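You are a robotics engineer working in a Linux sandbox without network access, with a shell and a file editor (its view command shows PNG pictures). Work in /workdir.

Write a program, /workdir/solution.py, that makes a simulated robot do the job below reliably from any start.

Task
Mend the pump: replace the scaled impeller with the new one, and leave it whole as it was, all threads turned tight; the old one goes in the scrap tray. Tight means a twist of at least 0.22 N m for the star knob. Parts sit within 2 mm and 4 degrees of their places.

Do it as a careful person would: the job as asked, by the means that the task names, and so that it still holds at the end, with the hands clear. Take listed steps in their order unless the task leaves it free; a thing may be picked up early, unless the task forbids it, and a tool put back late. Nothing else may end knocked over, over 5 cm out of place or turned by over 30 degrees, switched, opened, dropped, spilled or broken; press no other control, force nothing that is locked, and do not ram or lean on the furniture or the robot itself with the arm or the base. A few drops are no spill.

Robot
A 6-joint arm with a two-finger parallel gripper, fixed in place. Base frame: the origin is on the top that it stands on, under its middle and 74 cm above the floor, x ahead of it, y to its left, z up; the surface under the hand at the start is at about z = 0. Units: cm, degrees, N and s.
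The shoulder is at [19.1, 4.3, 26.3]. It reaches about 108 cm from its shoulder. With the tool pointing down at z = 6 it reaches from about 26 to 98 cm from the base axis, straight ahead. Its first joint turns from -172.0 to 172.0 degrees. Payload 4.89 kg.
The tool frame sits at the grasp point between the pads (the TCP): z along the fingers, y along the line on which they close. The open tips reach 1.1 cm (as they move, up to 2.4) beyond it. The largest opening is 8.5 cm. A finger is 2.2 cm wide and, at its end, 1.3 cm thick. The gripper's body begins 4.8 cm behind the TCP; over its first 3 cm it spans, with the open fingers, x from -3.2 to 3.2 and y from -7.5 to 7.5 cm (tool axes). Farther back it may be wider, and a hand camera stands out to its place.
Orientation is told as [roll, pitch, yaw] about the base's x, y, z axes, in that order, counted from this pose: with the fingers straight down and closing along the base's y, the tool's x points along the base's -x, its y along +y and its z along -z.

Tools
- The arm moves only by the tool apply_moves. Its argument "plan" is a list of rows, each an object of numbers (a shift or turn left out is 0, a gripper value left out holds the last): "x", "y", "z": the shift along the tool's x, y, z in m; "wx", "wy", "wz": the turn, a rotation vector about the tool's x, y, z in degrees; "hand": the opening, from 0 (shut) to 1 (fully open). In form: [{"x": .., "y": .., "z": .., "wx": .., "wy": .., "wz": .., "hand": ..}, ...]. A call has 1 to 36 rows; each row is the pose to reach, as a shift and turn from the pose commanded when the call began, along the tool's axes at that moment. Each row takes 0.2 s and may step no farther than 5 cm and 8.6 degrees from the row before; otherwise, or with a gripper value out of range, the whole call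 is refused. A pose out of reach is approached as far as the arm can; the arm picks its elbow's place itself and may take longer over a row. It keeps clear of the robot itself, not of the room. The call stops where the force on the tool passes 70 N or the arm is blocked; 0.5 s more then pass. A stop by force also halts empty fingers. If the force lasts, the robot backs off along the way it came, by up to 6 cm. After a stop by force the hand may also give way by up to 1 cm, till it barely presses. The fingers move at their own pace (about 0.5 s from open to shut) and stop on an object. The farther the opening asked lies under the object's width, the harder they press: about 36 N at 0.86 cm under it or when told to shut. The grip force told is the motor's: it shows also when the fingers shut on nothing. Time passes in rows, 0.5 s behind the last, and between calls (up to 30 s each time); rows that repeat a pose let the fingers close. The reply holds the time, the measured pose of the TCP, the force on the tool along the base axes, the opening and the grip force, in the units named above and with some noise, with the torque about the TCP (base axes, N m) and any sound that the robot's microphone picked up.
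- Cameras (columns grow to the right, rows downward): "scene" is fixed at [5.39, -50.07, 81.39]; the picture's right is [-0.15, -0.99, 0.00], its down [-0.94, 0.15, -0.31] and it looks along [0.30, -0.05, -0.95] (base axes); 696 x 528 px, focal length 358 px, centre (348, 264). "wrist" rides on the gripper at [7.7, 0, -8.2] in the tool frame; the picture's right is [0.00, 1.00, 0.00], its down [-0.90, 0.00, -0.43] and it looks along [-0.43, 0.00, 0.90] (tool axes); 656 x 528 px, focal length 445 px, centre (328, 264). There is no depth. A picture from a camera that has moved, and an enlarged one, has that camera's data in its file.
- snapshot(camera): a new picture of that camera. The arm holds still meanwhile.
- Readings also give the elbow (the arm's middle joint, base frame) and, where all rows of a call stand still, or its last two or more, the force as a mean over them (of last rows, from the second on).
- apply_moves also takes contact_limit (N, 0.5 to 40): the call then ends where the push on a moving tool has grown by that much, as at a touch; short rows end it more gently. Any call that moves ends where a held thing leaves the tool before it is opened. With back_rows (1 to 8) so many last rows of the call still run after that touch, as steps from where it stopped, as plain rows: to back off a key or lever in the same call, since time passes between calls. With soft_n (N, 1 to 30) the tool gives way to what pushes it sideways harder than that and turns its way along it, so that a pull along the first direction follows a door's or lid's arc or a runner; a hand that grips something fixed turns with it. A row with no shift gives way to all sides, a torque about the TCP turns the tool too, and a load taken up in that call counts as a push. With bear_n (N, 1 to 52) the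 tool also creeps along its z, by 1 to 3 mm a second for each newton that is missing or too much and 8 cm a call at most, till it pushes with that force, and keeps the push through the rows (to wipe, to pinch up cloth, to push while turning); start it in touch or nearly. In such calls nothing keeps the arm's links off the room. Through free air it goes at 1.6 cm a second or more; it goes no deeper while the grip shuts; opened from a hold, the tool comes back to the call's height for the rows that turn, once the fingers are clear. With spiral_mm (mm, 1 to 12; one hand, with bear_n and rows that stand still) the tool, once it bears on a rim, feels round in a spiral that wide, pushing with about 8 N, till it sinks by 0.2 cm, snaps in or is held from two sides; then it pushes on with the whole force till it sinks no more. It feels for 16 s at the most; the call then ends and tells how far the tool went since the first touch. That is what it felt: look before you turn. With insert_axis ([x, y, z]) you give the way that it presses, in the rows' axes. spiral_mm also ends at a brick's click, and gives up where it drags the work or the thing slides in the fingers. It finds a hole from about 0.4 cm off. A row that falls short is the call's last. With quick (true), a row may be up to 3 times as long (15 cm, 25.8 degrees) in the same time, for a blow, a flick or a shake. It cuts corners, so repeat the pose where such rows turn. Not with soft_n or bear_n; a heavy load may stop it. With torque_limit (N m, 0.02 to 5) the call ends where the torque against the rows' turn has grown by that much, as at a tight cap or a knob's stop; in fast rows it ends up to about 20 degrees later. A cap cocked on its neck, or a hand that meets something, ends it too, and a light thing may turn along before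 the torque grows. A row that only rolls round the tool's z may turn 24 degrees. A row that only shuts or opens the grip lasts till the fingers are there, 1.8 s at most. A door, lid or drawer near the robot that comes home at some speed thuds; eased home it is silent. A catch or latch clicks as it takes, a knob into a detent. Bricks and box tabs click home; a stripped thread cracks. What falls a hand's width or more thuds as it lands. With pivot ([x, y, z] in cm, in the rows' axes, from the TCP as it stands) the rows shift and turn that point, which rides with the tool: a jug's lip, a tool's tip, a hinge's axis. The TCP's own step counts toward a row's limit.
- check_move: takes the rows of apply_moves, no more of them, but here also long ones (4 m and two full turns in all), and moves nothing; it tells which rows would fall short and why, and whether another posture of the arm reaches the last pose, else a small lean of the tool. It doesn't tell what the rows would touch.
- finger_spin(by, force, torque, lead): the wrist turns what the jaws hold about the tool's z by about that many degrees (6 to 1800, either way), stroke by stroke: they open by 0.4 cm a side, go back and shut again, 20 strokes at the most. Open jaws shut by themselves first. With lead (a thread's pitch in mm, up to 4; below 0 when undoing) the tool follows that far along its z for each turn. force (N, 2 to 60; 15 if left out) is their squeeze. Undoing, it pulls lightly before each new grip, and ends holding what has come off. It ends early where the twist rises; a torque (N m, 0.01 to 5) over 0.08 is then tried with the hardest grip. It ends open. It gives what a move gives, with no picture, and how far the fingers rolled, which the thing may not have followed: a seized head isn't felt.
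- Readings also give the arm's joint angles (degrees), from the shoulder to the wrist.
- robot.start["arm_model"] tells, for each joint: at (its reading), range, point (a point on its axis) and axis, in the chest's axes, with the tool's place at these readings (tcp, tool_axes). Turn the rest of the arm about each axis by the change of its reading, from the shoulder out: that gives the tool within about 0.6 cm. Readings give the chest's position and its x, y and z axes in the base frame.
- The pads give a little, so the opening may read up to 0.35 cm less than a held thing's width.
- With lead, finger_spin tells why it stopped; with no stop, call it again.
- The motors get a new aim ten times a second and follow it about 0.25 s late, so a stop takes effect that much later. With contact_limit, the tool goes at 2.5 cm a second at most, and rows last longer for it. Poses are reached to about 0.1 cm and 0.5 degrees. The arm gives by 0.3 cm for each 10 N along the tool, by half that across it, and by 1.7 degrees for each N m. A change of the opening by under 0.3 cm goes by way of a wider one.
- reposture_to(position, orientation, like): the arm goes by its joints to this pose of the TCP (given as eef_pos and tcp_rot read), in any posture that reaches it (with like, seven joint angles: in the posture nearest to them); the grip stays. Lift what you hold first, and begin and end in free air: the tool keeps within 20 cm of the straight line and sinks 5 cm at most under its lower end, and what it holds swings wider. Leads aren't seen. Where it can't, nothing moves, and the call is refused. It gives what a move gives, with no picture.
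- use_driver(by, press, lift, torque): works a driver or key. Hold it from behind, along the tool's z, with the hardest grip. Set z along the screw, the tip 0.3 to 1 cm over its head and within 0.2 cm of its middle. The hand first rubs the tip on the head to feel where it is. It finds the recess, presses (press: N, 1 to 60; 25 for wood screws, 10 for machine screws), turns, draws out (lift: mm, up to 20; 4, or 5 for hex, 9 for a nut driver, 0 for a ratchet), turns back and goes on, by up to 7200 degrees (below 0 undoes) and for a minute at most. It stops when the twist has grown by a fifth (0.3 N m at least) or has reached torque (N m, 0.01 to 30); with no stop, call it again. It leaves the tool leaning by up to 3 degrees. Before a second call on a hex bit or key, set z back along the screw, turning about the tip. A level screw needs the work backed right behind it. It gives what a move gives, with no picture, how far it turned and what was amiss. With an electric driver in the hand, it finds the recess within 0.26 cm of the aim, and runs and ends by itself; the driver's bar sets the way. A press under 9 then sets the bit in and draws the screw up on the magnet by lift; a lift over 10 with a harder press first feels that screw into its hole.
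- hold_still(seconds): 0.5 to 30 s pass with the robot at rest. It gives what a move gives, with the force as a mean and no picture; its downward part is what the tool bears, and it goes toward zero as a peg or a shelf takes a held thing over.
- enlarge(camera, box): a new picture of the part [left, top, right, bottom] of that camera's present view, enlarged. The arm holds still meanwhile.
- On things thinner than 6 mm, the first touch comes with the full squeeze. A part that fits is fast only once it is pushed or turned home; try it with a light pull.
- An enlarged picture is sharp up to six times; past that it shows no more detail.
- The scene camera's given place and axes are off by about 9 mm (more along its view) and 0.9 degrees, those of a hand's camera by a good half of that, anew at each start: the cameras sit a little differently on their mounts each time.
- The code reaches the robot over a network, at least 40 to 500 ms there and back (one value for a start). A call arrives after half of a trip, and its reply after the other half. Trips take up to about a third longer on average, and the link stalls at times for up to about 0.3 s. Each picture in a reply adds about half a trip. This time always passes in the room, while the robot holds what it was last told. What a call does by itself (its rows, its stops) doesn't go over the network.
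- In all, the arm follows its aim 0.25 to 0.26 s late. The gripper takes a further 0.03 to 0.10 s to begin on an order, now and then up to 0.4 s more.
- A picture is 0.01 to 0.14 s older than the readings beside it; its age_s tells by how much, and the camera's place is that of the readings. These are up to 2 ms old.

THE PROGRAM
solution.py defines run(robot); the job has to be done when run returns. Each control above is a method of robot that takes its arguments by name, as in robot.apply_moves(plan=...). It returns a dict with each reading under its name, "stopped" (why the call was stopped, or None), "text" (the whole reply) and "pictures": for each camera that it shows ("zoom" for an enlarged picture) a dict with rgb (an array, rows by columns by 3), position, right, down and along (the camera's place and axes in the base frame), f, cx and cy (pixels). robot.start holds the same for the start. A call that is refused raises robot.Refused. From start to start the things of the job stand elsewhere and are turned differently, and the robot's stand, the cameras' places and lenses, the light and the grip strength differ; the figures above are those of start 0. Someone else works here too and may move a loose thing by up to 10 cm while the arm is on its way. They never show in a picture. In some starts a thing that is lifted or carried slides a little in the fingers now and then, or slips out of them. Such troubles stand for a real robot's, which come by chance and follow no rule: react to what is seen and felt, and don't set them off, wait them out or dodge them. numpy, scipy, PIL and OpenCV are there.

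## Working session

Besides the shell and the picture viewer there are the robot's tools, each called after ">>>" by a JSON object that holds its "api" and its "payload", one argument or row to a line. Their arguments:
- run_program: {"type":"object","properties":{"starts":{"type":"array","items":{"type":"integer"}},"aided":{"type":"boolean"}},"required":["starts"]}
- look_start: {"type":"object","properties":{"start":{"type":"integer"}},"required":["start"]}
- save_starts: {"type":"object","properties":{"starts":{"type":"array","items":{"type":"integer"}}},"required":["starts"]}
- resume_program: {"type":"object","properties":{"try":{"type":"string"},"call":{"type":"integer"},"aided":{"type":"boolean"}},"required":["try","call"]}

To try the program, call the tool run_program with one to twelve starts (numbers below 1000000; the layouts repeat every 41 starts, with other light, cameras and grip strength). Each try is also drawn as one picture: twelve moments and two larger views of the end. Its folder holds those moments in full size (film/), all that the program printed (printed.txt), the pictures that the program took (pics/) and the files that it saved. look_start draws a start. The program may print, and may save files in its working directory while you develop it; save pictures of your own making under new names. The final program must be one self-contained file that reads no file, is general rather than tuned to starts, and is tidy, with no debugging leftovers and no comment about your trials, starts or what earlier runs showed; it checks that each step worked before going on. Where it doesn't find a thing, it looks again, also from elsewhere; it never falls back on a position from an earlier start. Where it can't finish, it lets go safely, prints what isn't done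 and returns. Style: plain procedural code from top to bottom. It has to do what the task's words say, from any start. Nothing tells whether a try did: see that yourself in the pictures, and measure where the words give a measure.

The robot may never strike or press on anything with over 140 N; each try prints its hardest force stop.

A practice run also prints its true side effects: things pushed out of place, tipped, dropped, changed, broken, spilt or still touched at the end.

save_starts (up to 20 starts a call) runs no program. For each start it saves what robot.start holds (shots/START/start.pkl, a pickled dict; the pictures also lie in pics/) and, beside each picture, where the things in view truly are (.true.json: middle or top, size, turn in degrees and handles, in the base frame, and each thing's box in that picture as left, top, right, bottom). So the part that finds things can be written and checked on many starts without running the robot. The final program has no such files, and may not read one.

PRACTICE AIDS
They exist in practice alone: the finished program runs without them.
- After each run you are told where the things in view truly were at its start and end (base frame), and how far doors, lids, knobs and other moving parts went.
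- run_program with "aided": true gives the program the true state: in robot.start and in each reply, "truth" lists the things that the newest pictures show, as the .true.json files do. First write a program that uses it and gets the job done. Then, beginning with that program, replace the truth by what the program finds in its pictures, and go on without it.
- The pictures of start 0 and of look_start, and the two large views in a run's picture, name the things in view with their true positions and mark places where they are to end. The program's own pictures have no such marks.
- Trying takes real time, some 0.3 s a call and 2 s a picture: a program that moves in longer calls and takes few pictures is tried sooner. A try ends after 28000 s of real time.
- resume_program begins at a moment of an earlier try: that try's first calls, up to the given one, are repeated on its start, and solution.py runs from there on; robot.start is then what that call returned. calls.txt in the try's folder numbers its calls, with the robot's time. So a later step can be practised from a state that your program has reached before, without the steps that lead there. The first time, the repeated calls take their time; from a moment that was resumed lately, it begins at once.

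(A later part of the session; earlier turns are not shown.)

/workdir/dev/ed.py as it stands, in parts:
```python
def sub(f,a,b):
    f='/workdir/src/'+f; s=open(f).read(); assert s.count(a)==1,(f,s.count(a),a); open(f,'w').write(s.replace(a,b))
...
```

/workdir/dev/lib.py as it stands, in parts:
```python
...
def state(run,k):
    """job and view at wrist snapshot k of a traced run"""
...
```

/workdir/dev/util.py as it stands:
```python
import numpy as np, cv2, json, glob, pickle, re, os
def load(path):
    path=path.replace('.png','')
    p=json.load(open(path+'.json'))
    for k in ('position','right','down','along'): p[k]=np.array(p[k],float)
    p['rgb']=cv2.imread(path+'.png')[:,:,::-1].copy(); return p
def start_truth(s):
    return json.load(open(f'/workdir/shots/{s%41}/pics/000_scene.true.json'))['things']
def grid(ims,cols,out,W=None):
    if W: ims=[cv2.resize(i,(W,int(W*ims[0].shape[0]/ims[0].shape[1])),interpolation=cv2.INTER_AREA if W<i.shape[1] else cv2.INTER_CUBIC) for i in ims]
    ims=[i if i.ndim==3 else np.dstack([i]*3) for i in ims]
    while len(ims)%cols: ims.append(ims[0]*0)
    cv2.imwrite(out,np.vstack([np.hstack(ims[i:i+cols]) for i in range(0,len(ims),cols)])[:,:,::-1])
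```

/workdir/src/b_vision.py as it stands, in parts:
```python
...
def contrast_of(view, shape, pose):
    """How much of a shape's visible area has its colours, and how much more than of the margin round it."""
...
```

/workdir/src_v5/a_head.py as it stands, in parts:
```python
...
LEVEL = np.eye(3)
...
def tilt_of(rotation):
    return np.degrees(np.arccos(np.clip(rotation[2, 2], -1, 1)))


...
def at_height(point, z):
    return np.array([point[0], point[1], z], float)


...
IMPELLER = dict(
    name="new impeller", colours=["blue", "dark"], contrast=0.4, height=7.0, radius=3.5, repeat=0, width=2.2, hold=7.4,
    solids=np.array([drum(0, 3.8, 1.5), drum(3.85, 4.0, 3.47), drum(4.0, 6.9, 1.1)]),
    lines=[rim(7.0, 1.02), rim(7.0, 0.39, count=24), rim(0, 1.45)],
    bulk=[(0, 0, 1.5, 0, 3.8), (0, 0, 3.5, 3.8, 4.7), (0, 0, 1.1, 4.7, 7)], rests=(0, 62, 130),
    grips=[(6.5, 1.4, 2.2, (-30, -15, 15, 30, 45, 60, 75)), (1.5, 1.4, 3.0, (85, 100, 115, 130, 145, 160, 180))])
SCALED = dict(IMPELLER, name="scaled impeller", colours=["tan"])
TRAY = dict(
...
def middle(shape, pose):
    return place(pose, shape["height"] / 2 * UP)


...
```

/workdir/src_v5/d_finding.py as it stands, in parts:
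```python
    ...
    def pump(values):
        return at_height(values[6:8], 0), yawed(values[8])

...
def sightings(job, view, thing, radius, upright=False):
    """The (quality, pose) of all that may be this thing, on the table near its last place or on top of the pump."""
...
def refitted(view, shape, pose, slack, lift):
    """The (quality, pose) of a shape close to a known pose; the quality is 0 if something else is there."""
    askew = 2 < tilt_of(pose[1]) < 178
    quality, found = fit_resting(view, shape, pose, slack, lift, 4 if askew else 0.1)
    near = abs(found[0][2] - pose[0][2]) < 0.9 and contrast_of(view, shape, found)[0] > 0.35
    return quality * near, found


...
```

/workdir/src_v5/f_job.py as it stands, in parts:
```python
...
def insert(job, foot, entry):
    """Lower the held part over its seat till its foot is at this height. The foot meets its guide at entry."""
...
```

```bash
cd /workdir; ls -la /tmp/scaled2.pkl; cat > dev/c5.py <<'EOF'
import os; os.environ['OMP_NUM_THREADS']='1'; os.environ['OPENBLAS_NUM_THREADS']='1'
import sys; sys.path.insert(0,'/workdir/dev')
import lib
from lib import *
import time
from multiprocessing import Pool
cv2.setNumThreads(1)
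cases=pickle.load(open('/tmp/scaled2.pkl','rb'))
V=[0.4,0.25]
def one(c):
    run,k,t=c; job,view=state(run,k); part=job.old; shape=part.shape; out=[]
    for v in V:
        shape['contrast']=v
        part.pose=(at_height(t['centre'],0)+[2,1,0],LEVEL); part.lost=True
        job.pump=(job.pump[0]+[500,0,0],job.pump[1])
        R=sightings(job,view,part,14)
        if not R: out.append((0,9,99,0,0)); continue
        q,po=R[0]; out.append((q,np.linalg.norm(middle(shape,po)-t['centre']),tilt_of(po[1])-t['tilt'],*contrast_of(view,shape,po)))
    return out
if __name__=='__main__':
    with Pool(2) as p: res=p.map(one,cases,1)
    ok=np.array([[e<1.2 and abs(dt)<10 for q,e,dt,*_ in r] for r in res])
    for (run,k,t),r,o in zip(cases,res,ok):
        print(run[2:],k,t['tilt'],' | '.join('%.2f%s in%.2f c%.2f'%(q,'+' if g else '-',a,b) for (q,e,dt,a,b),g in zip(r,o)))
    print(ok.sum(0),len(ok))
EOF
time python dev/c5.py
```

```text
-rw-r--r-- 1 agent agent 9574 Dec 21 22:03 /tmp/scaled2.pkl
7_start0 33 0 0.80+ in0.94 c0.90 | 0.80+ in0.94 c0.90
7_start0 46 0 0.70+ in0.81 c0.75 | 0.70+ in0.81 c0.75
7_start13 32 0 0.86+ in0.94 c0.91 | 0.86+ in0.94 c0.91
7_start13 42 0 0.76+ in0.94 c0.92 | 0.76+ in0.94 c0.92
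7_start18 39 0 0.83+ in0.93 c0.93 | 0.83+ in0.93 c0.93
7_start18 40 0 0.87+ in0.93 c0.91 | 0.87+ in0.93 c0.91
7_start20 33 0 0.69- in0.96 c0.43 | 0.69- in0.96 c0.43
7_start20 34 0 0.79+ in0.94 c0.91 | 0.79+ in0.94 c0.91
7_start25 37 130 0.76+ in0.93 c0.89 | 0.76+ in0.93 c0.89
7_start25 38 130 0.76+ in0.97 c0.92 | 0.76+ in0.97 c0.92
7_start25 39 130 0.69+ in0.56 c0.44 | 0.69+ in0.56 c0.44
7_start25 55 130 0.75+ in0.43 c0.39 | 0.76+ in0.43 c0.39
7_start25 83 130 0.70+ in0.73 c0.64 | 0.70+ in0.73 c0.64
7_start25 84 130 0.76+ in0.74 c0.69 | 0.76+ in0.74 c0.69
7_start27 58 0 0.81+ in0.92 c0.89 | 0.81+ in0.92 c0.89
7_start27 59 0 0.65+ in0.94 c0.92 | 0.65+ in0.94 c0.92
7_start29 31 62 0.67- in0.84 c0.41 | 0.79+ in0.97 c0.23
7_start29 32 62 0.63+ in0.96 c0.19 | 0.78+ in0.96 c0.19
7_start29 34 62 0.65+ in0.97 c0.29 | 0.75+ in0.97 c0.29
7_start29 38 62 0.72- in0.93 c0.38 | 0.78+ in0.97 c0.23
7_start29 40 62 0.00- in0.00 c0.00 | 0.00- in0.00 c0.00
7_start29 41 62 0.52- in0.77 c0.30 | 0.62- in0.77 c0.30
7_start29 42 62 0.60+ in0.94 c0.18 | 0.75+ in0.94 c0.18
7_start29 101 0 0.69+ in0.90 c0.70 | 0.69+ in0.90 c0.70
7_start29 102 0 0.79+ in0.88 c0.77 | 0.79+ in0.88 c0.77
7_start29 108 0 0.89+ in0.95 c0.93 | 0.89+ in0.95 c0.93
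7_start29 147 0 0.70+ in0.95 c0.94 | 0.70+ in0.95 c0.94
7_start7 39 0 0.88+ in0.94 c0.91 | 0.88+ in0.94 c0.91
7_start7 50 0 0.68+ in0.95 c0.92 | 0.68+ in0.95 c0.92
7_start9 33 0 0.84+ in0.94 c0.91 | 0.84+ in0.94 c0.91
7_start9 75 0 0.67- in0.94 c0.39 | 0.68- in0.94 c0.39
8_start0 60 0 0.75+ in0.76 c0.58 | 0.75+ in0.76 c0.58
8_start0 61 0 0.68+ in0.87 c0.80 | 0.68+ in0.87 c0.80
8_start0 143 0 0.83+ in0.94 c0.90 | 0.83+ in0.94 c0.90
8_start0 166 0 0.62- in0.81 c0.51 | 0.62- in0.81 c0.51
8_start16 39 0 0.84+ in0.89 c0.76 | 0.84+ in0.89 c0.76
8_start16 40 0 0.75+ in0.87 c0.78 | 0.75+ in0.87 c0.78
8_start16 178 0 0.74+ in0.94 c0.90 | 0.74+ in0.94 c0.90
8_start20 39 0 0.74+ in0.89 c0.64 | 0.74+ in0.89 c0.64
8_start20 40 0 0.70+ in0.87 c0.68 | 0.70+ in0.87 c0.68
8_start20 65 0 0.84+ in0.94 c0.91 | 0.84+ in0.94 c0.91
8_start25 40 0 0.76+ in0.82 c0.76 | 0.76+ in0.82 c0.76
8_start25 41 0 0.68+ in0.87 c0.84 | 0.68+ in0.87 c0.84
8_start25 66 0 0.86+ in0.94 c0.91 | 0.86+ in0.94 c0.91
8_start25 80 0 0.83+ in0.95 c0.92 | 0.83+ in0.95 c0.92
8_start29 41 62 0.74+ in0.85 c0.39 | 0.74+ in0.85 c0.39
8_start29 42 62 0.72+ in0.85 c0.46 | 0.72+ in0.85 c0.46
8_start29 52 62 0.64- in0.86 c0.50 | 0.77+ in0.92 c0.25
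8_start29 53 62 0.77+ in0.82 c0.40 | 0.77+ in0.82 c0.40
8_start29 58 62 0.78+ in0.80 c0.34 | 0.83+ in0.80 c0.34
8_start29 59 62 0.64+ in0.85 c0.42 | 0.64+ in0.85 c0.42
8_start29 75 62 0.79+ in0.93 c0.51 | 0.79+ in0.93 c0.51
[44 47] 52
real	5m41.115s
user	11m5.932s
sys	0m0.670s
```

```bash
cd /workdir; cat > /tmp/e2.py <<'EOF'
import sys; sys.path.insert(0,'dev')
from ed import *
sub('a_head.py','SCALED = dict(IMPELLER, name="scaled impeller", colours=["tan"])','SCALED = dict(IMPELLER, name="scaled impeller", colours=["tan"], contrast=0.25)')
sub('d_finding.py','''    near = abs(found[0][2] - pose[0][2]) < 0.9 and contrast_of(view, shape, found)[0] > 0.35
    return quality * near, found''','''    coloured = contrast_of(view, shape, found)[0] > min(0.35, shape["contrast"])
    return quality * (coloured and abs(found[0][2] - pose[0][2]) < 0.9), found''')
EOF
python /tmp/e2.py; awk 'length>120 {print FILENAME": "FNR}' src/*.py; time python dev/c2.py; dev/build.sh; cat dev/trace.py | head -80; cat dev/L; cat dev/E
```

```text
start0 91 sca 52 q0.56 e0.3 dt70 rival0.56 15s BAD
start0 92 sca 52 q0.59 e0.6 dt73 rival0.57 16s BAD
start16 45 sca 71 q0.74 e1.3 dt20 rival0.53 8s BAD
start25 59 sca 53 q0.68 e2.1 dt-24 rival0.66 18s BAD
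23 27 mean s 13.0


# ---- development tracing (not part of the final program)
import time as _time, traceback as _tb, functools as _ft
_F = {}
def _log(*a):
    print(*a, file=_F['f'], flush=True)
def _fmt(v):
    if isinstance(v, SimpleNamespace):
        return 'job' if hasattr(v, 'robot') else v.shape['name'] if hasattr(v, 'shape') else 'G%s w%.1f s%d' % (_fmt(v.hand), v.width, v.slant)
        return 'view' if 'smooth' in v else v.get('name', 'dict')
    if isinstance(v, tuple) and len(v) == 2 and isinstance(v[0], np.ndarray) and isinstance(v[1], np.ndarray) and v[1].shape == (3, 3):
        return '(%.2f %.2f %.2f y%.1f t%.1f@%.0f)' % (*v[0], yaw_of(v[1]), tilt_of(v[1]), np.degrees(np.arctan2(v[1][1, 2], v[1][0, 2])))
    if isinstance(v, np.ndarray):
        return str(np.round(v, 2).tolist()) if v.size < 12 else 'arr'
    if isinstance(v, (list, tuple)):
        return '[' + ' '.join(map(_fmt, v)) + ']' if len(v) < 7 else 'list%d' % len(v)
    if isinstance(v, (float, np.floating)):
        return '%.2f' % v
    return str(v)
def _traced(name, f):
    def g(*a, **k):
        _F['d'] += 1
        if a and hasattr(a[0], 'robot'): _F['job'] = a[0]
        pre = '  ' * _F['d']
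        was_lost = name == 'find' and a[1].lost
        if name in _LOUD or was_lost: _log(pre + '>' + name, *[_fmt(x) for x in a if _fmt(x) != 'job'])
        try:
            r = f(*a, **k)
        except Exception as e:
            _log(pre + '!' + name, repr(e)); raise
        finally:
            _F['d'] -= 1
        extra = ''
        job = a[0] if a and isinstance(a[0], SimpleNamespace) else None
        if name == 'check_grip': extra = 'q%.2f grasp=' % _F['b'] + _fmt(job.grasp) + ' part=' + _fmt(compose(job.hand, job.grasp))
        if name == 'find' and not was_lost: return r
        if name == 'sightings': r_ = sorted(r, key=lambda x: -x[0]); _log(pre + '<sightings', len(r), _fmt(r_[:3])); return r
        if name == 'refitted': _F['q'] = r[0]; return r
        if name == 'best_of': _F['b'] = r[0]; return r
        if name in ('refit', 'spot', 'find'): extra = 'q%.2f pose=' % _F.get('q', 0) + _fmt([x for x in a if hasattr(x, 'shape') and isinstance(x, SimpleNamespace)][0].pose)
        if name == 'pump_marks': r_ = r; _log(pre + '<marks', _fmt(r[0])); return r
        if name == 'measure_pump': extra = _fmt(job.mount) + _fmt(job.pump)
        if name == 'settle': extra = 'hand=' + _fmt(job.hand)
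        _log(pre + '<' + name, *([] if name in _LOUD else [_fmt(x) for x in a if _fmt(x) not in ('job', 'view')]), '->', _fmt(r), extra)
        return r
    return g
_LOUD = 'survey unscrew scrap fit_part screw_on pick_up put_aside take park insert inspect'.split()
for _n in _LOUD + 'measure_pump find refit refitted best_of spot check_grip sightings settle set_down is_bare parking_place choose_grasp carry_over take_hold draw_up'.split():
    if _n in globals(): globals()[_n] = _traced(_n, globals()[_n])
class _Proxy:
    def __init__(s, robot):
        s._r = robot; s.start = robot.start; s.Refused = robot.Refused; s.n = 0; s.count = None; s.truth = {}
    def __getattr__(s, name):
        def call(**k):
            s.n += 1
            j = _F.get('job')
            if name == 'apply_moves' and j is not None and 'DROP' in globals():
                if j.held is None: s.count = None
                elif not all('hand' in row for row in k['plan']):
                    if s.count is None: s.count = DROP(j)
                    n = len(k['plan'])
                    if s.count < n and 'bear_n' not in k:
                        i = int(s.count); plan = [dict(r) for r in k['plan'][:i + 3]]
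                        while len(plan) < i + 5: plan.append(dict(plan[-1]))
                        plan[i]['hand'] = (j.width + 1.0) / 8.5; plan[i + 4]['hand'] = 0.0
                        plan += [dict(plan[-1]), dict(plan[-1])]
                        k = dict(plan=plan[:36]); _log('INJECT', j.held.shape['name'], 'row', i, 'of', n); s.count = 1e9
                    s.count -= n
            r = getattr(s._r, name)(**k)
            pre = '  ' * (_F['d'] + 1) + '#%d %s' % (s.n, name[:5])
            if 'eef_pos' in r:
                known = ('clock', 'eef_pos', 'tcp_rot', 'force', 'torque', 'grip_width', 'gripper_force', 'joint angles', 'elbow', 'chest', 'joints allow', 'mean force')
                _log(pre, len(k.get('plan', [])), {a: b for a, b in k.items() if a != 'plan'} or '', 't%.0f' % r['clock'], r['eef_pos'], r['tcp_rot'], 'F', r['force'], 'Tz', r['torque'][2], 'w', r['grip_width'], 'j7', r['joint angles'][6],
                     ' | '.join(l[:110] for l in r['text'].split('\n') if not l.startswith(known)))
            else:
                if k.get('camera') == 'wrist':
                    _F['w'] = _F.get('w', 0) + 1
                    if 'job' in _F:
#!/bin/bash
# L run [from-pattern] [n] [width]: condensed log
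f=/workdir/runs/$1/log.txt
grep -v "^ *File\|^    [a-z~^]\|snaps\|<search_upright\|<marks" $f | sed -e 's/^ *//; s/contact_limit/cl/; s/stopped in row/STOP/; s/the force on the tool changed by as much.*/touch/; s/, / /g; s/ apply / /' | awk -v p="$2" 'p==""||f||$0~p{f=1;print}' | head -${3:-60} | cut -c1-${4:-170}
#!/bin/bash
# events of a run
for d in /workdir/runs/$1*; do echo "== $(basename $d)"; awk '/INJECT/{print NR": "$0; n=2; next} /left the tool/&&!inj{print NR": SLIP"; n=1} n>0&&/TRUE/{sub(/^ */,""); print "     "$0; n--} /^  !|leant/{sub(/^ */,""); print NR": "substr($0,1,'${2:-110}')}' $d/log.txt | uniq -f1 -c | sed 's/^ *1 //' | cut -c1-200; done
real	2m58.983s
user	5m49.929s
sys	0m0.695s
```

>>> {"api": "run_program", "payload": {
  "starts": [159,160,161,162,164,165,166,167,168,169,170,171]
}}

```text
start 159: the program ran to its end; ended at 1044 s after 203 calls; force stops 0; side effects: none; picture: runs/030_start159/film.png
truly, at the start (base frame, cm): new impeller middle [61.7, 20.7, 3.5], turned 160.0 degrees; pump cover middle [45.0, 30.5, 13.1], turned -180.0 degrees; star knob middle [51.6, 30.5, 13.3], turned -180.0 degrees; star knob middle [38.4, 30.5, 13.3], turned -180.0 degrees; scaled impeller middle [45.0, 30.5, 9.4], turned 180.0 degrees; pump scrap top [26.8, 31.5, 0.4], turned -166.0 degrees; leaflet middle [50.4, -1.1, 13.3], turned -180.0 degrees
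truly, at the end (base frame, cm): new impeller middle [45.1, 30.6, 9.4], turned 84.0 degrees; pump cover middle [45.0, 30.5, 13.1], turned 179.0 degrees; star knob middle [51.6, 30.5, 13.3], turned 102.0 degrees; star knob middle [38.4, 30.5, 13.3], turned 176.0 degrees; scaled impeller middle [26.7, 31.5, 3.9], turned -165.0 degrees; pump scrap top [26.8, 31.5, 0.4], turned -166.0 degrees
The pump is mended.

start 160: the program ran to its end; ended at 1098 s after 216 calls; force stops 0; side effects: none; picture: runs/030_start160/film.png
truly, at the start (base frame, cm): new impeller middle [73.1, 27.8, 3.5], turned 0.0 degrees; pump cover middle [50.0, 30.5, 13.1], turned 180.0 degrees; star knob middle [56.6, 30.5, 13.3], turned 180.0 degrees; star knob middle [43.4, 30.5, 13.3], turned 180.0 degrees; scaled impeller middle [50.0, 30.5, 9.4], turned 180.0 degrees; pump scrap top [32.4, 22.3, 0.4], turned -141.0 degrees; scrap tray middle [32.4, 22.3, 1.8], turned -141.0 degrees
truly, at the end (base frame, cm): new impeller middle [50.0, 30.4, 9.4], turned -90.0 degrees; pump cover middle [50.0, 30.5, 13.1], turned -180.0 degrees; star knob middle [56.6, 30.5, 13.3], turned -130.0 degrees; star knob middle [43.4, 30.5, 13.3], turned 42.0 degrees; scaled impeller middle [32.5, 22.4, 3.9], turned 180.0 degrees; pump scrap top [32.4, 22.3, 0.4], turned -141.0 degrees; scrap tray middle [32.4, 22.3, 1.8], turned -141.0 degrees
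The pump is mended.

start 161: the program ran to its end; ended at 1099 s after 212 calls; force stops 0; side effects: none; picture: runs/030_start161/film.png
truly, at the start (base frame, cm): new impeller middle [10.7, -81.8, 3.5], turned 49.0 degrees; pump cover middle [30.4, -65.0, 13.1], turned 90.0 degrees; star knob middle [30.4, -71.6, 13.4], turned 90.0 degrees; star knob middle [30.4, -58.4, 13.4], turned 90.0 degrees; scaled impeller middle [30.4, -65.0, 9.4], turned 90.0 degrees; pump scrap top [29.0, -43.6, 0.4], turned 177.0 degrees; scrap tray middle [29.0, -43.6, 1.8], turned 177.0 degrees; leaflet middle [5.8, -51.4, 13.3], turned 82.0 degrees
truly, at the end (base frame, cm): new impeller middle [30.3, -65.0, 9.4], turned 4.0 degrees; pump cover middle [30.3, -65.0, 13.1], turned 90.0 degrees; star knob middle [30.4, -71.6, 13.4], turned -116.0 degrees; star knob middle [30.4, -58.4, 13.4], turned -34.0 degrees; scaled impeller middle [28.9, -43.6, 3.9], turned 90.0 degrees; pump scrap top [29.0, -43.6, 0.4], turned 177.0 degrees; scrap tray middle [29.0, -43.6, 1.8], turned 177.0 degrees; leaflet middle [5.8, -51.4, 13.3], turned 82.0 degrees
The pump is mended.

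start 162: the program ran to its end; ended at 1035 s after 206 calls; force stops 0; side effects: none; picture: runs/030_start162/film.png
truly, at the start (base frame, cm): new impeller middle [37.9, 8.7, 3.5], turned 143.0 degrees; pump cover middle [45.0, 20.5, 13.1], turned 180.0 degrees; star knob middle [51.6, 20.5, 13.3], turned 180.0 degrees; star knob middle [38.4, 20.5, 13.3], turned 180.0 degrees; pump scrap top [26.7, 24.7, 0.4], turned 145.0 degrees; leaflet middle [51.3, -12.4, 13.3], turned 165.0 degrees
truly, at the end (base frame, cm): new impeller middle [45.1, 20.5, 9.4], turned 70.0 degrees; pump cover middle [45.0, 20.5, 13.1], turned -180.0 degrees; star knob middle [51.6, 20.5, 13.3], turned 120.0 degrees; star knob middle [38.4, 20.5, 13.3], turned 167.0 degrees; scaled impeller middle [26.8, 24.8, 3.9], turned -166.0 degrees; pump scrap top [26.7, 24.7, 0.4], turned 145.0 degrees; scrap tray middle [26.7, 24.7, 1.8], turned 145.0 degrees
The pump is mended.

start 164: the program ran to its end; ended at 1125 s after 202 calls; force stops 0; side effects: none; picture: runs/030_start164/film.png
truly, at the start (base frame, cm): new impeller middle [15.6, -74.1, 3.5], turned 5.0 degrees; pump cover middle [30.4, -65.0, 13.1], turned 90.0 degrees; star knob middle [30.4, -71.6, 13.4], turned 90.0 degrees; star knob middle [30.4, -58.4, 13.4], turned 90.0 degrees; scaled impeller middle [30.4, -65.0, 9.4], turned 90.0 degrees; pump scrap top [30.5, -47.3, 0.4], turned 173.0 degrees; scrap tray middle [30.5, -47.3, 1.8], turned 173.0 degrees; leaflet middle [-9.5, -57.4, 13.3], turned 89.0 degrees
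truly, at the end (base frame, cm): new impeller middle [30.4, -65.0, 9.4], turned -70.0 degrees; pump cover middle [30.5, -65.0, 13.1], turned 90.0 degrees; star knob middle [30.4, -71.6, 13.4], turned -155.0 degrees; star knob middle [30.4, -58.4, 13.4], turned 144.0 degrees; scaled impeller middle [31.6, -46.5, 3.9], turned 90.0 degrees; pump scrap top [30.5, -47.3, 0.4], turned 173.0 degrees; scrap tray middle [30.5, -47.3, 1.8], turned 173.0 degrees
The pump is mended.

start 165: the program ran to its end; ended at 1243 s after 239 calls; force stops 0; side effects: none; picture: runs/030_start165/film.png
truly, at the start (base frame, cm): new impeller middle [24.0, -86.3, 3.5], turned 20.0 degrees; pump cover middle [30.4, -65.0, 13.1], turned 90.0 degrees; star knob middle [30.4, -71.6, 13.4], turned 90.0 degrees; star knob middle [30.4, -58.4, 13.4], turned 90.0 degrees; scaled impeller middle [30.4, -65.0, 9.4], turned 90.0 degrees; pump scrap top [23.3, -43.0, 0.4], turned 62.0 degrees; rubber gasket middle [33.3, 13.0, 1.9], turned 90.0 degrees; gasket rest middle [33.3, 13.0, 0.9], turned 90.0 degrees
truly, at the end (base frame, cm): new impeller middle [30.5, -64.9, 9.4], turned -70.0 degrees; pump cover middle [30.4, -64.9, 13.1], turned 90.0 degrees; star knob middle [30.4, -71.6, 13.4], turned 24.0 degrees; star knob middle [30.4, -58.4, 13.4], turned 89.0 degrees; scaled impeller middle [23.0, -42.9, 3.9], turned 90.0 degrees; pump scrap top [23.3, -43.0, 0.4], turned 62.0 degrees; scrap tray middle [23.3, -43.0, 1.8], turned 62.0 degrees; leaflet middle [-0.7, -67.7, 13.3], turned 96.0 degrees
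The pump is mended.

start 166: the program ran to its end; ended at 1026 s after 201 calls; force stops 0; side effects: none; picture: runs/030_start166/film.png
truly, at the start (base frame, cm): new impeller middle [13.1, -79.1, 3.5], turned 1.0 degrees; pump cover middle [30.4, -65.0, 13.1], turned 90.0 degrees; star knob middle [30.4, -71.6, 13.4], turned 90.0 degrees; star knob middle [30.4, -58.4, 13.4], turned 90.0 degrees; scaled impeller middle [30.4, -65.0, 9.4], turned 90.0 degrees; pump scrap top [15.6, -43.4, 0.4], turned 128.0 degrees; scrap tray middle [15.6, -43.4, 1.8], turned 128.0 degrees
truly, at the end (base frame, cm): new impeller middle [30.4, -65.0, 9.4], turned -74.0 degrees; pump cover middle [30.4, -65.0, 13.1], turned 90.0 degrees; star knob middle [30.4, -71.6, 13.4], turned 146.0 degrees; star knob middle [30.4, -58.4, 13.4], turned 27.0 degrees; scaled impeller middle [15.8, -43.5, 3.9], turned 75.0 degrees; scrap tray middle [15.6, -43.4, 1.8], turned 128.0 degrees; leaflet middle [-7.8, -59.4, 13.3], turned 95.0 degrees
The pump is mended.

start 167: the program ran to its end; ended at 1057 s after 204 calls; force stops 0; side effects: none; picture: runs/030_start167/film.png
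truly, at the start (base frame, cm): new impeller middle [13.1, -70.3, 3.5], turned 179.0 degrees; pump cover middle [30.5, -65.0, 13.1], turned 90.0 degrees; star knob middle [30.5, -71.6, 13.4], turned 90.0 degrees; star knob middle [30.5, -58.4, 13.4], turned 90.0 degrees; scaled impeller middle [30.5, -65.0, 9.4], turned 90.0 degrees; pump scrap top [25.2, -42.9, 0.4], turned 62.0 degrees; leaflet middle [-7.8, -75.1, 13.3], turned 85.0 degrees
truly, at the end (base frame, cm): new impeller middle [30.5, -65.0, 9.4], turned 104.0 degrees; pump cover middle [30.6, -65.0, 13.1], turned 90.0 degrees; star knob middle [30.5, -71.6, 13.4], turned -98.0 degrees; star knob middle [30.5, -58.4, 13.4], turned 148.0 degrees; scaled impeller middle [25.4, -42.5, 3.9], turned 90.0 degrees; pump scrap top [25.2, -42.9, 0.4], turned 62.0 degrees; scrap tray middle [25.2, -42.9, 1.8], turned 62.0 degrees
The pump is mended.

start 168: the program ran to its end; ended at 1052 s after 209 calls; force stops 0; side effects: none; picture: runs/030_start168/film.png
truly, at the start (base frame, cm): new impeller middle [32.9, -82.2, 3.5], turned -63.0 degrees; pump cover middle [30.4, -65.0, 13.1], turned 90.0 degrees; star knob middle [30.4, -71.6, 13.4], turned 90.0 degrees; star knob middle [30.4, -58.4, 13.4], turned 90.0 degrees; scaled impeller middle [30.4, -65.0, 9.4], turned 90.0 degrees; pump scrap top [18.6, -44.5, 0.4], turned 77.0 degrees
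truly, at the end (base frame, cm): new impeller middle [30.4, -65.0, 9.4], turned -155.0 degrees; pump cover middle [30.3, -65.0, 13.1], turned 90.0 degrees; star knob middle [30.4, -71.6, 13.4], turned -152.0 degrees; star knob middle [30.4, -58.4, 13.4], turned 88.0 degrees; scaled impeller middle [18.9, -44.1, 3.9], turned 75.0 degrees; scrap tray middle [18.6, -44.5, 1.8], turned 77.0 degrees; leaflet middle [-4.5, -71.5, 13.3], turned 94.0 degrees
The pump is mended.

start 169: the program ran to its end; ended at 1067 s after 204 calls; force stops 0; side effects: none; picture: runs/030_start169/film.png
truly, at the start (base frame, cm): new impeller middle [25.7, -79.7, 3.5], turned 29.0 degrees; pump cover middle [30.4, -65.0, 13.1], turned 90.0 degrees; star knob middle [30.4, -71.6, 13.4], turned 90.0 degrees; star knob middle [30.4, -58.4, 13.4], turned 90.0 degrees; scaled impeller middle [30.4, -65.0, 9.4], turned 90.0 degrees; pump scrap top [23.0, -45.7, 0.4], turned 73.0 degrees
truly, at the end (base frame, cm): new impeller middle [30.4, -65.0, 9.4], turned -59.0 degrees; pump cover middle [30.4, -64.9, 13.1], turned 90.0 degrees; star knob middle [30.4, -71.6, 13.4], turned -162.0 degrees; star knob middle [30.4, -58.4, 13.4], turned 88.0 degrees; scaled impeller middle [22.9, -45.6, 3.9], turned 91.0 degrees; pump scrap top [23.0, -45.7, 0.4], turned 73.0 degrees; scrap tray middle [23.0, -45.7, 1.8], turned 73.0 degrees; leaflet middle [-1.7, -67.5, 13.3], turned 92.0 degrees
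The pump is mended.

start 170: the program ran to its end; ended at 1221 s after 260 calls; force stops 0; side effects: none; picture: runs/030_start170/film.png
truly, at the start (base frame, cm): new impeller middle [23.3, -77.8, 3.5], turned 173.0 degrees; pump cover middle [30.4, -65.0, 13.1], turned 90.0 degrees; star knob middle [30.4, -71.6, 13.4], turned 90.0 degrees; star knob middle [30.4, -58.4, 13.4], turned 90.0 degrees; scaled impeller middle [30.4, -65.0, 9.4], turned 90.0 degrees; pump scrap top [34.2, -45.8, 0.4], turned 82.0 degrees; scrap tray middle [34.2, -45.8, 1.8], turned 82.0 degrees
truly, at the end (base frame, cm): new impeller middle [30.4, -65.0, 9.4], turned 58.0 degrees; pump cover middle [30.4, -65.1, 13.1], turned 90.0 degrees; star knob middle [30.4, -71.6, 13.4], turned -94.0 degrees; star knob middle [30.4, -58.4, 13.4], turned 28.0 degrees; scaled impeller middle [34.1, -45.9, 3.9], turned 113.0 degrees; pump scrap top [34.2, -45.8, 0.4], turned 82.0 degrees; scrap tray middle [34.2, -45.8, 1.8], turned 82.0 degrees; leaflet middle [2.4, -58.0, 13.3], turned 81.0 degrees
The pump is mended.

start 171: the program ran to its end; ended at 1080 s after 207 calls; force stops 0; side effects: none; picture: runs/030_start171/film.png
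truly, at the start (base frame, cm): new impeller middle [26.7, -77.9, 3.5], turned 17.0 degrees; pump cover middle [30.5, -65.0, 13.1], turned 90.0 degrees; star knob middle [30.5, -71.6, 13.4], turned 90.0 degrees; star knob middle [30.5, -58.4, 13.4], turned 90.0 degrees; scaled impeller middle [30.5, -65.0, 9.4], turned 90.0 degrees; pump scrap top [25.6, -44.3, 0.4], turned 95.0 degrees
truly, at the end (base frame, cm): new impeller middle [30.5, -65.0, 9.4], turned -89.0 degrees; pump cover middle [30.6, -65.0, 13.1], turned 90.0 degrees; star knob middle [30.5, -71.6, 13.4], turned 67.0 degrees; star knob middle [30.5, -58.4, 13.4], turned 148.0 degrees; scaled impeller middle [25.5, -44.5, 3.9], turned 90.0 degrees; pump scrap top [25.6, -44.3, 0.4], turned 95.0 degrees; scrap tray middle [25.6, -44.3, 1.8], turned 95.0 degrees
The pump is mended.
```

```bash
cd /workdir; dev/E 030; for d in runs/030_*; do echo $d; grep "finge.*torque" $d/log.txt | sed 's/.*Tz/Tz/' | cut -c1-260 | grep -i "torque" | tail -2; done | head -60; ls runs/030_start170; cat runs/030_start170/printed.txt
```

```text
== 030_start159
== 030_start160
== 030_start161
== 030_start162
== 030_start164
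== 030_start165
135: SLIP
139: !put_aside RuntimeError('the cover has slipped out of the fingers')
338: !screw_on RuntimeError('a star knob is not on its stud')
== 030_start166
== 030_start167
== 030_start168
== 030_start169
== 030_start170
203: !fit_part RuntimeError('the new impeller has slipped out of the fingers')
306: !fit_part RuntimeError('the cover does not go into its place')
== 030_start171
runs/030_start159
Tz 0.01 w 5.15 j7 4.8 fingers rolled: 259.0 | strokes: 4 | stopped: the twist at the wrist rose to the torque asked for
Tz 0.03 w 5.15 j7 7.3 fingers rolled: 1.0 | strokes: 2 | stopped: the twist at the wrist rose to the torque asked for
runs/030_start160
Tz -0.01 w 5.14 j7 -13.3 fingers rolled: 234.0 | strokes: 4 | stopped: the twist at the wrist rose to the torque asked for
Tz 0.02 w 5.14 j7 -3.1 fingers rolled: 1.0 | strokes: 2 | stopped: the twist at the wrist rose to the torque asked for
runs/030_start161
Tz 0.0 w 5.15 j7 -19.7 fingers rolled: 234.0 | strokes: 4 | stopped: the twist at the wrist rose to the torque asked for
Tz 0.01 w 5.15 j7 -17.0 fingers rolled: 1.0 | strokes: 2 | stopped: the twist at the wrist rose to the torque asked for
runs/030_start162
Tz 0.05 w 5.12 j7 -23.4 fingers rolled: 234.0 | strokes: 4 | stopped: the twist at the wrist rose to the torque asked for
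Tz -0.02 w 5.12 j7 -22.1 fingers rolled: 1.0 | strokes: 2 | stopped: the twist at the wrist rose to the torque asked for
runs/030_start164
Tz -0.02 w 5.17 j7 -17.0 fingers rolled: 234.0 | strokes: 4 | stopped: the twist at the wrist rose to the torque asked for
Tz 0.01 w 5.17 j7 -14.3 fingers rolled: 1.0 | strokes: 2 | stopped: the twist at the wrist rose to the torque asked for
runs/030_start165
Tz 0.01 w 5.12 j7 -21.1 fingers rolled: 234.0 | strokes: 4 | stopped: the twist at the wrist rose to the torque asked for
Tz 0.02 w 5.12 j7 -19.3 fingers rolled: 1.0 | strokes: 2 | stopped: the twist at the wrist rose to the torque asked for
runs/030_start166
Tz 0.01 w 5.1 j7 -19.6 fingers rolled: 234.0 | strokes: 4 | stopped: the twist at the wrist rose to the torque asked for
Tz 0.03 w 5.1 j7 -17.3 fingers rolled: 1.0 | strokes: 2 | stopped: the twist at the wrist rose to the torque asked for
runs/030_start167
Tz 0.03 w 5.11 j7 -20.4 fingers rolled: 234.0 | strokes: 4 | stopped: the twist at the wrist rose to the torque asked for
Tz -0.02 w 5.11 j7 -19.0 fingers rolled: 0.0 | strokes: 2 | stopped: the twist at the wrist rose to the torque asked for
runs/030_start168
Tz -0.05 w 5.16 j7 -21.0 fingers rolled: 234.0 | strokes: 4 | stopped: the twist at the wrist rose to the torque asked for
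Tz 0.01 w 5.16 j7 -17.8 fingers rolled: 1.0 | strokes: 2 | stopped: the twist at the wrist rose to the torque asked for
runs/030_start169
Tz -0.01 w 5.12 j7 -21.3 fingers rolled: 234.0 | strokes: 4 | stopped: the twist at the wrist rose to the torque asked for
Tz 0.0 w 5.12 j7 -18.6 fingers rolled: 1.0 | strokes: 2 | stopped: the twist at the wrist rose to the torque asked for
runs/030_start170
Tz 0.0 w 5.14 j7 -20.0 fingers rolled: 234.0 | strokes: 4 | stopped: the twist at the wrist rose to the torque asked for
Tz 0.01 w 5.14 j7 -18.3 fingers rolled: 1.0 | strokes: 2 | stopped: the twist at the wrist rose to the torque asked for
runs/030_start171
Tz 0.0 w 5.18 j7 -21.3 fingers rolled: 234.0 | strokes: 4 | stopped: the twist at the wrist rose to the torque asked for
Tz -0.02 w 5.18 j7 -18.1 fingers rolled: 1.0 | strokes: 2 | stopped: the twist at the wrist rose to the torque asked for
calls.txt
film
film.png
log.txt
pics
printed.txt
solution.py
st
The pump is mended.
```

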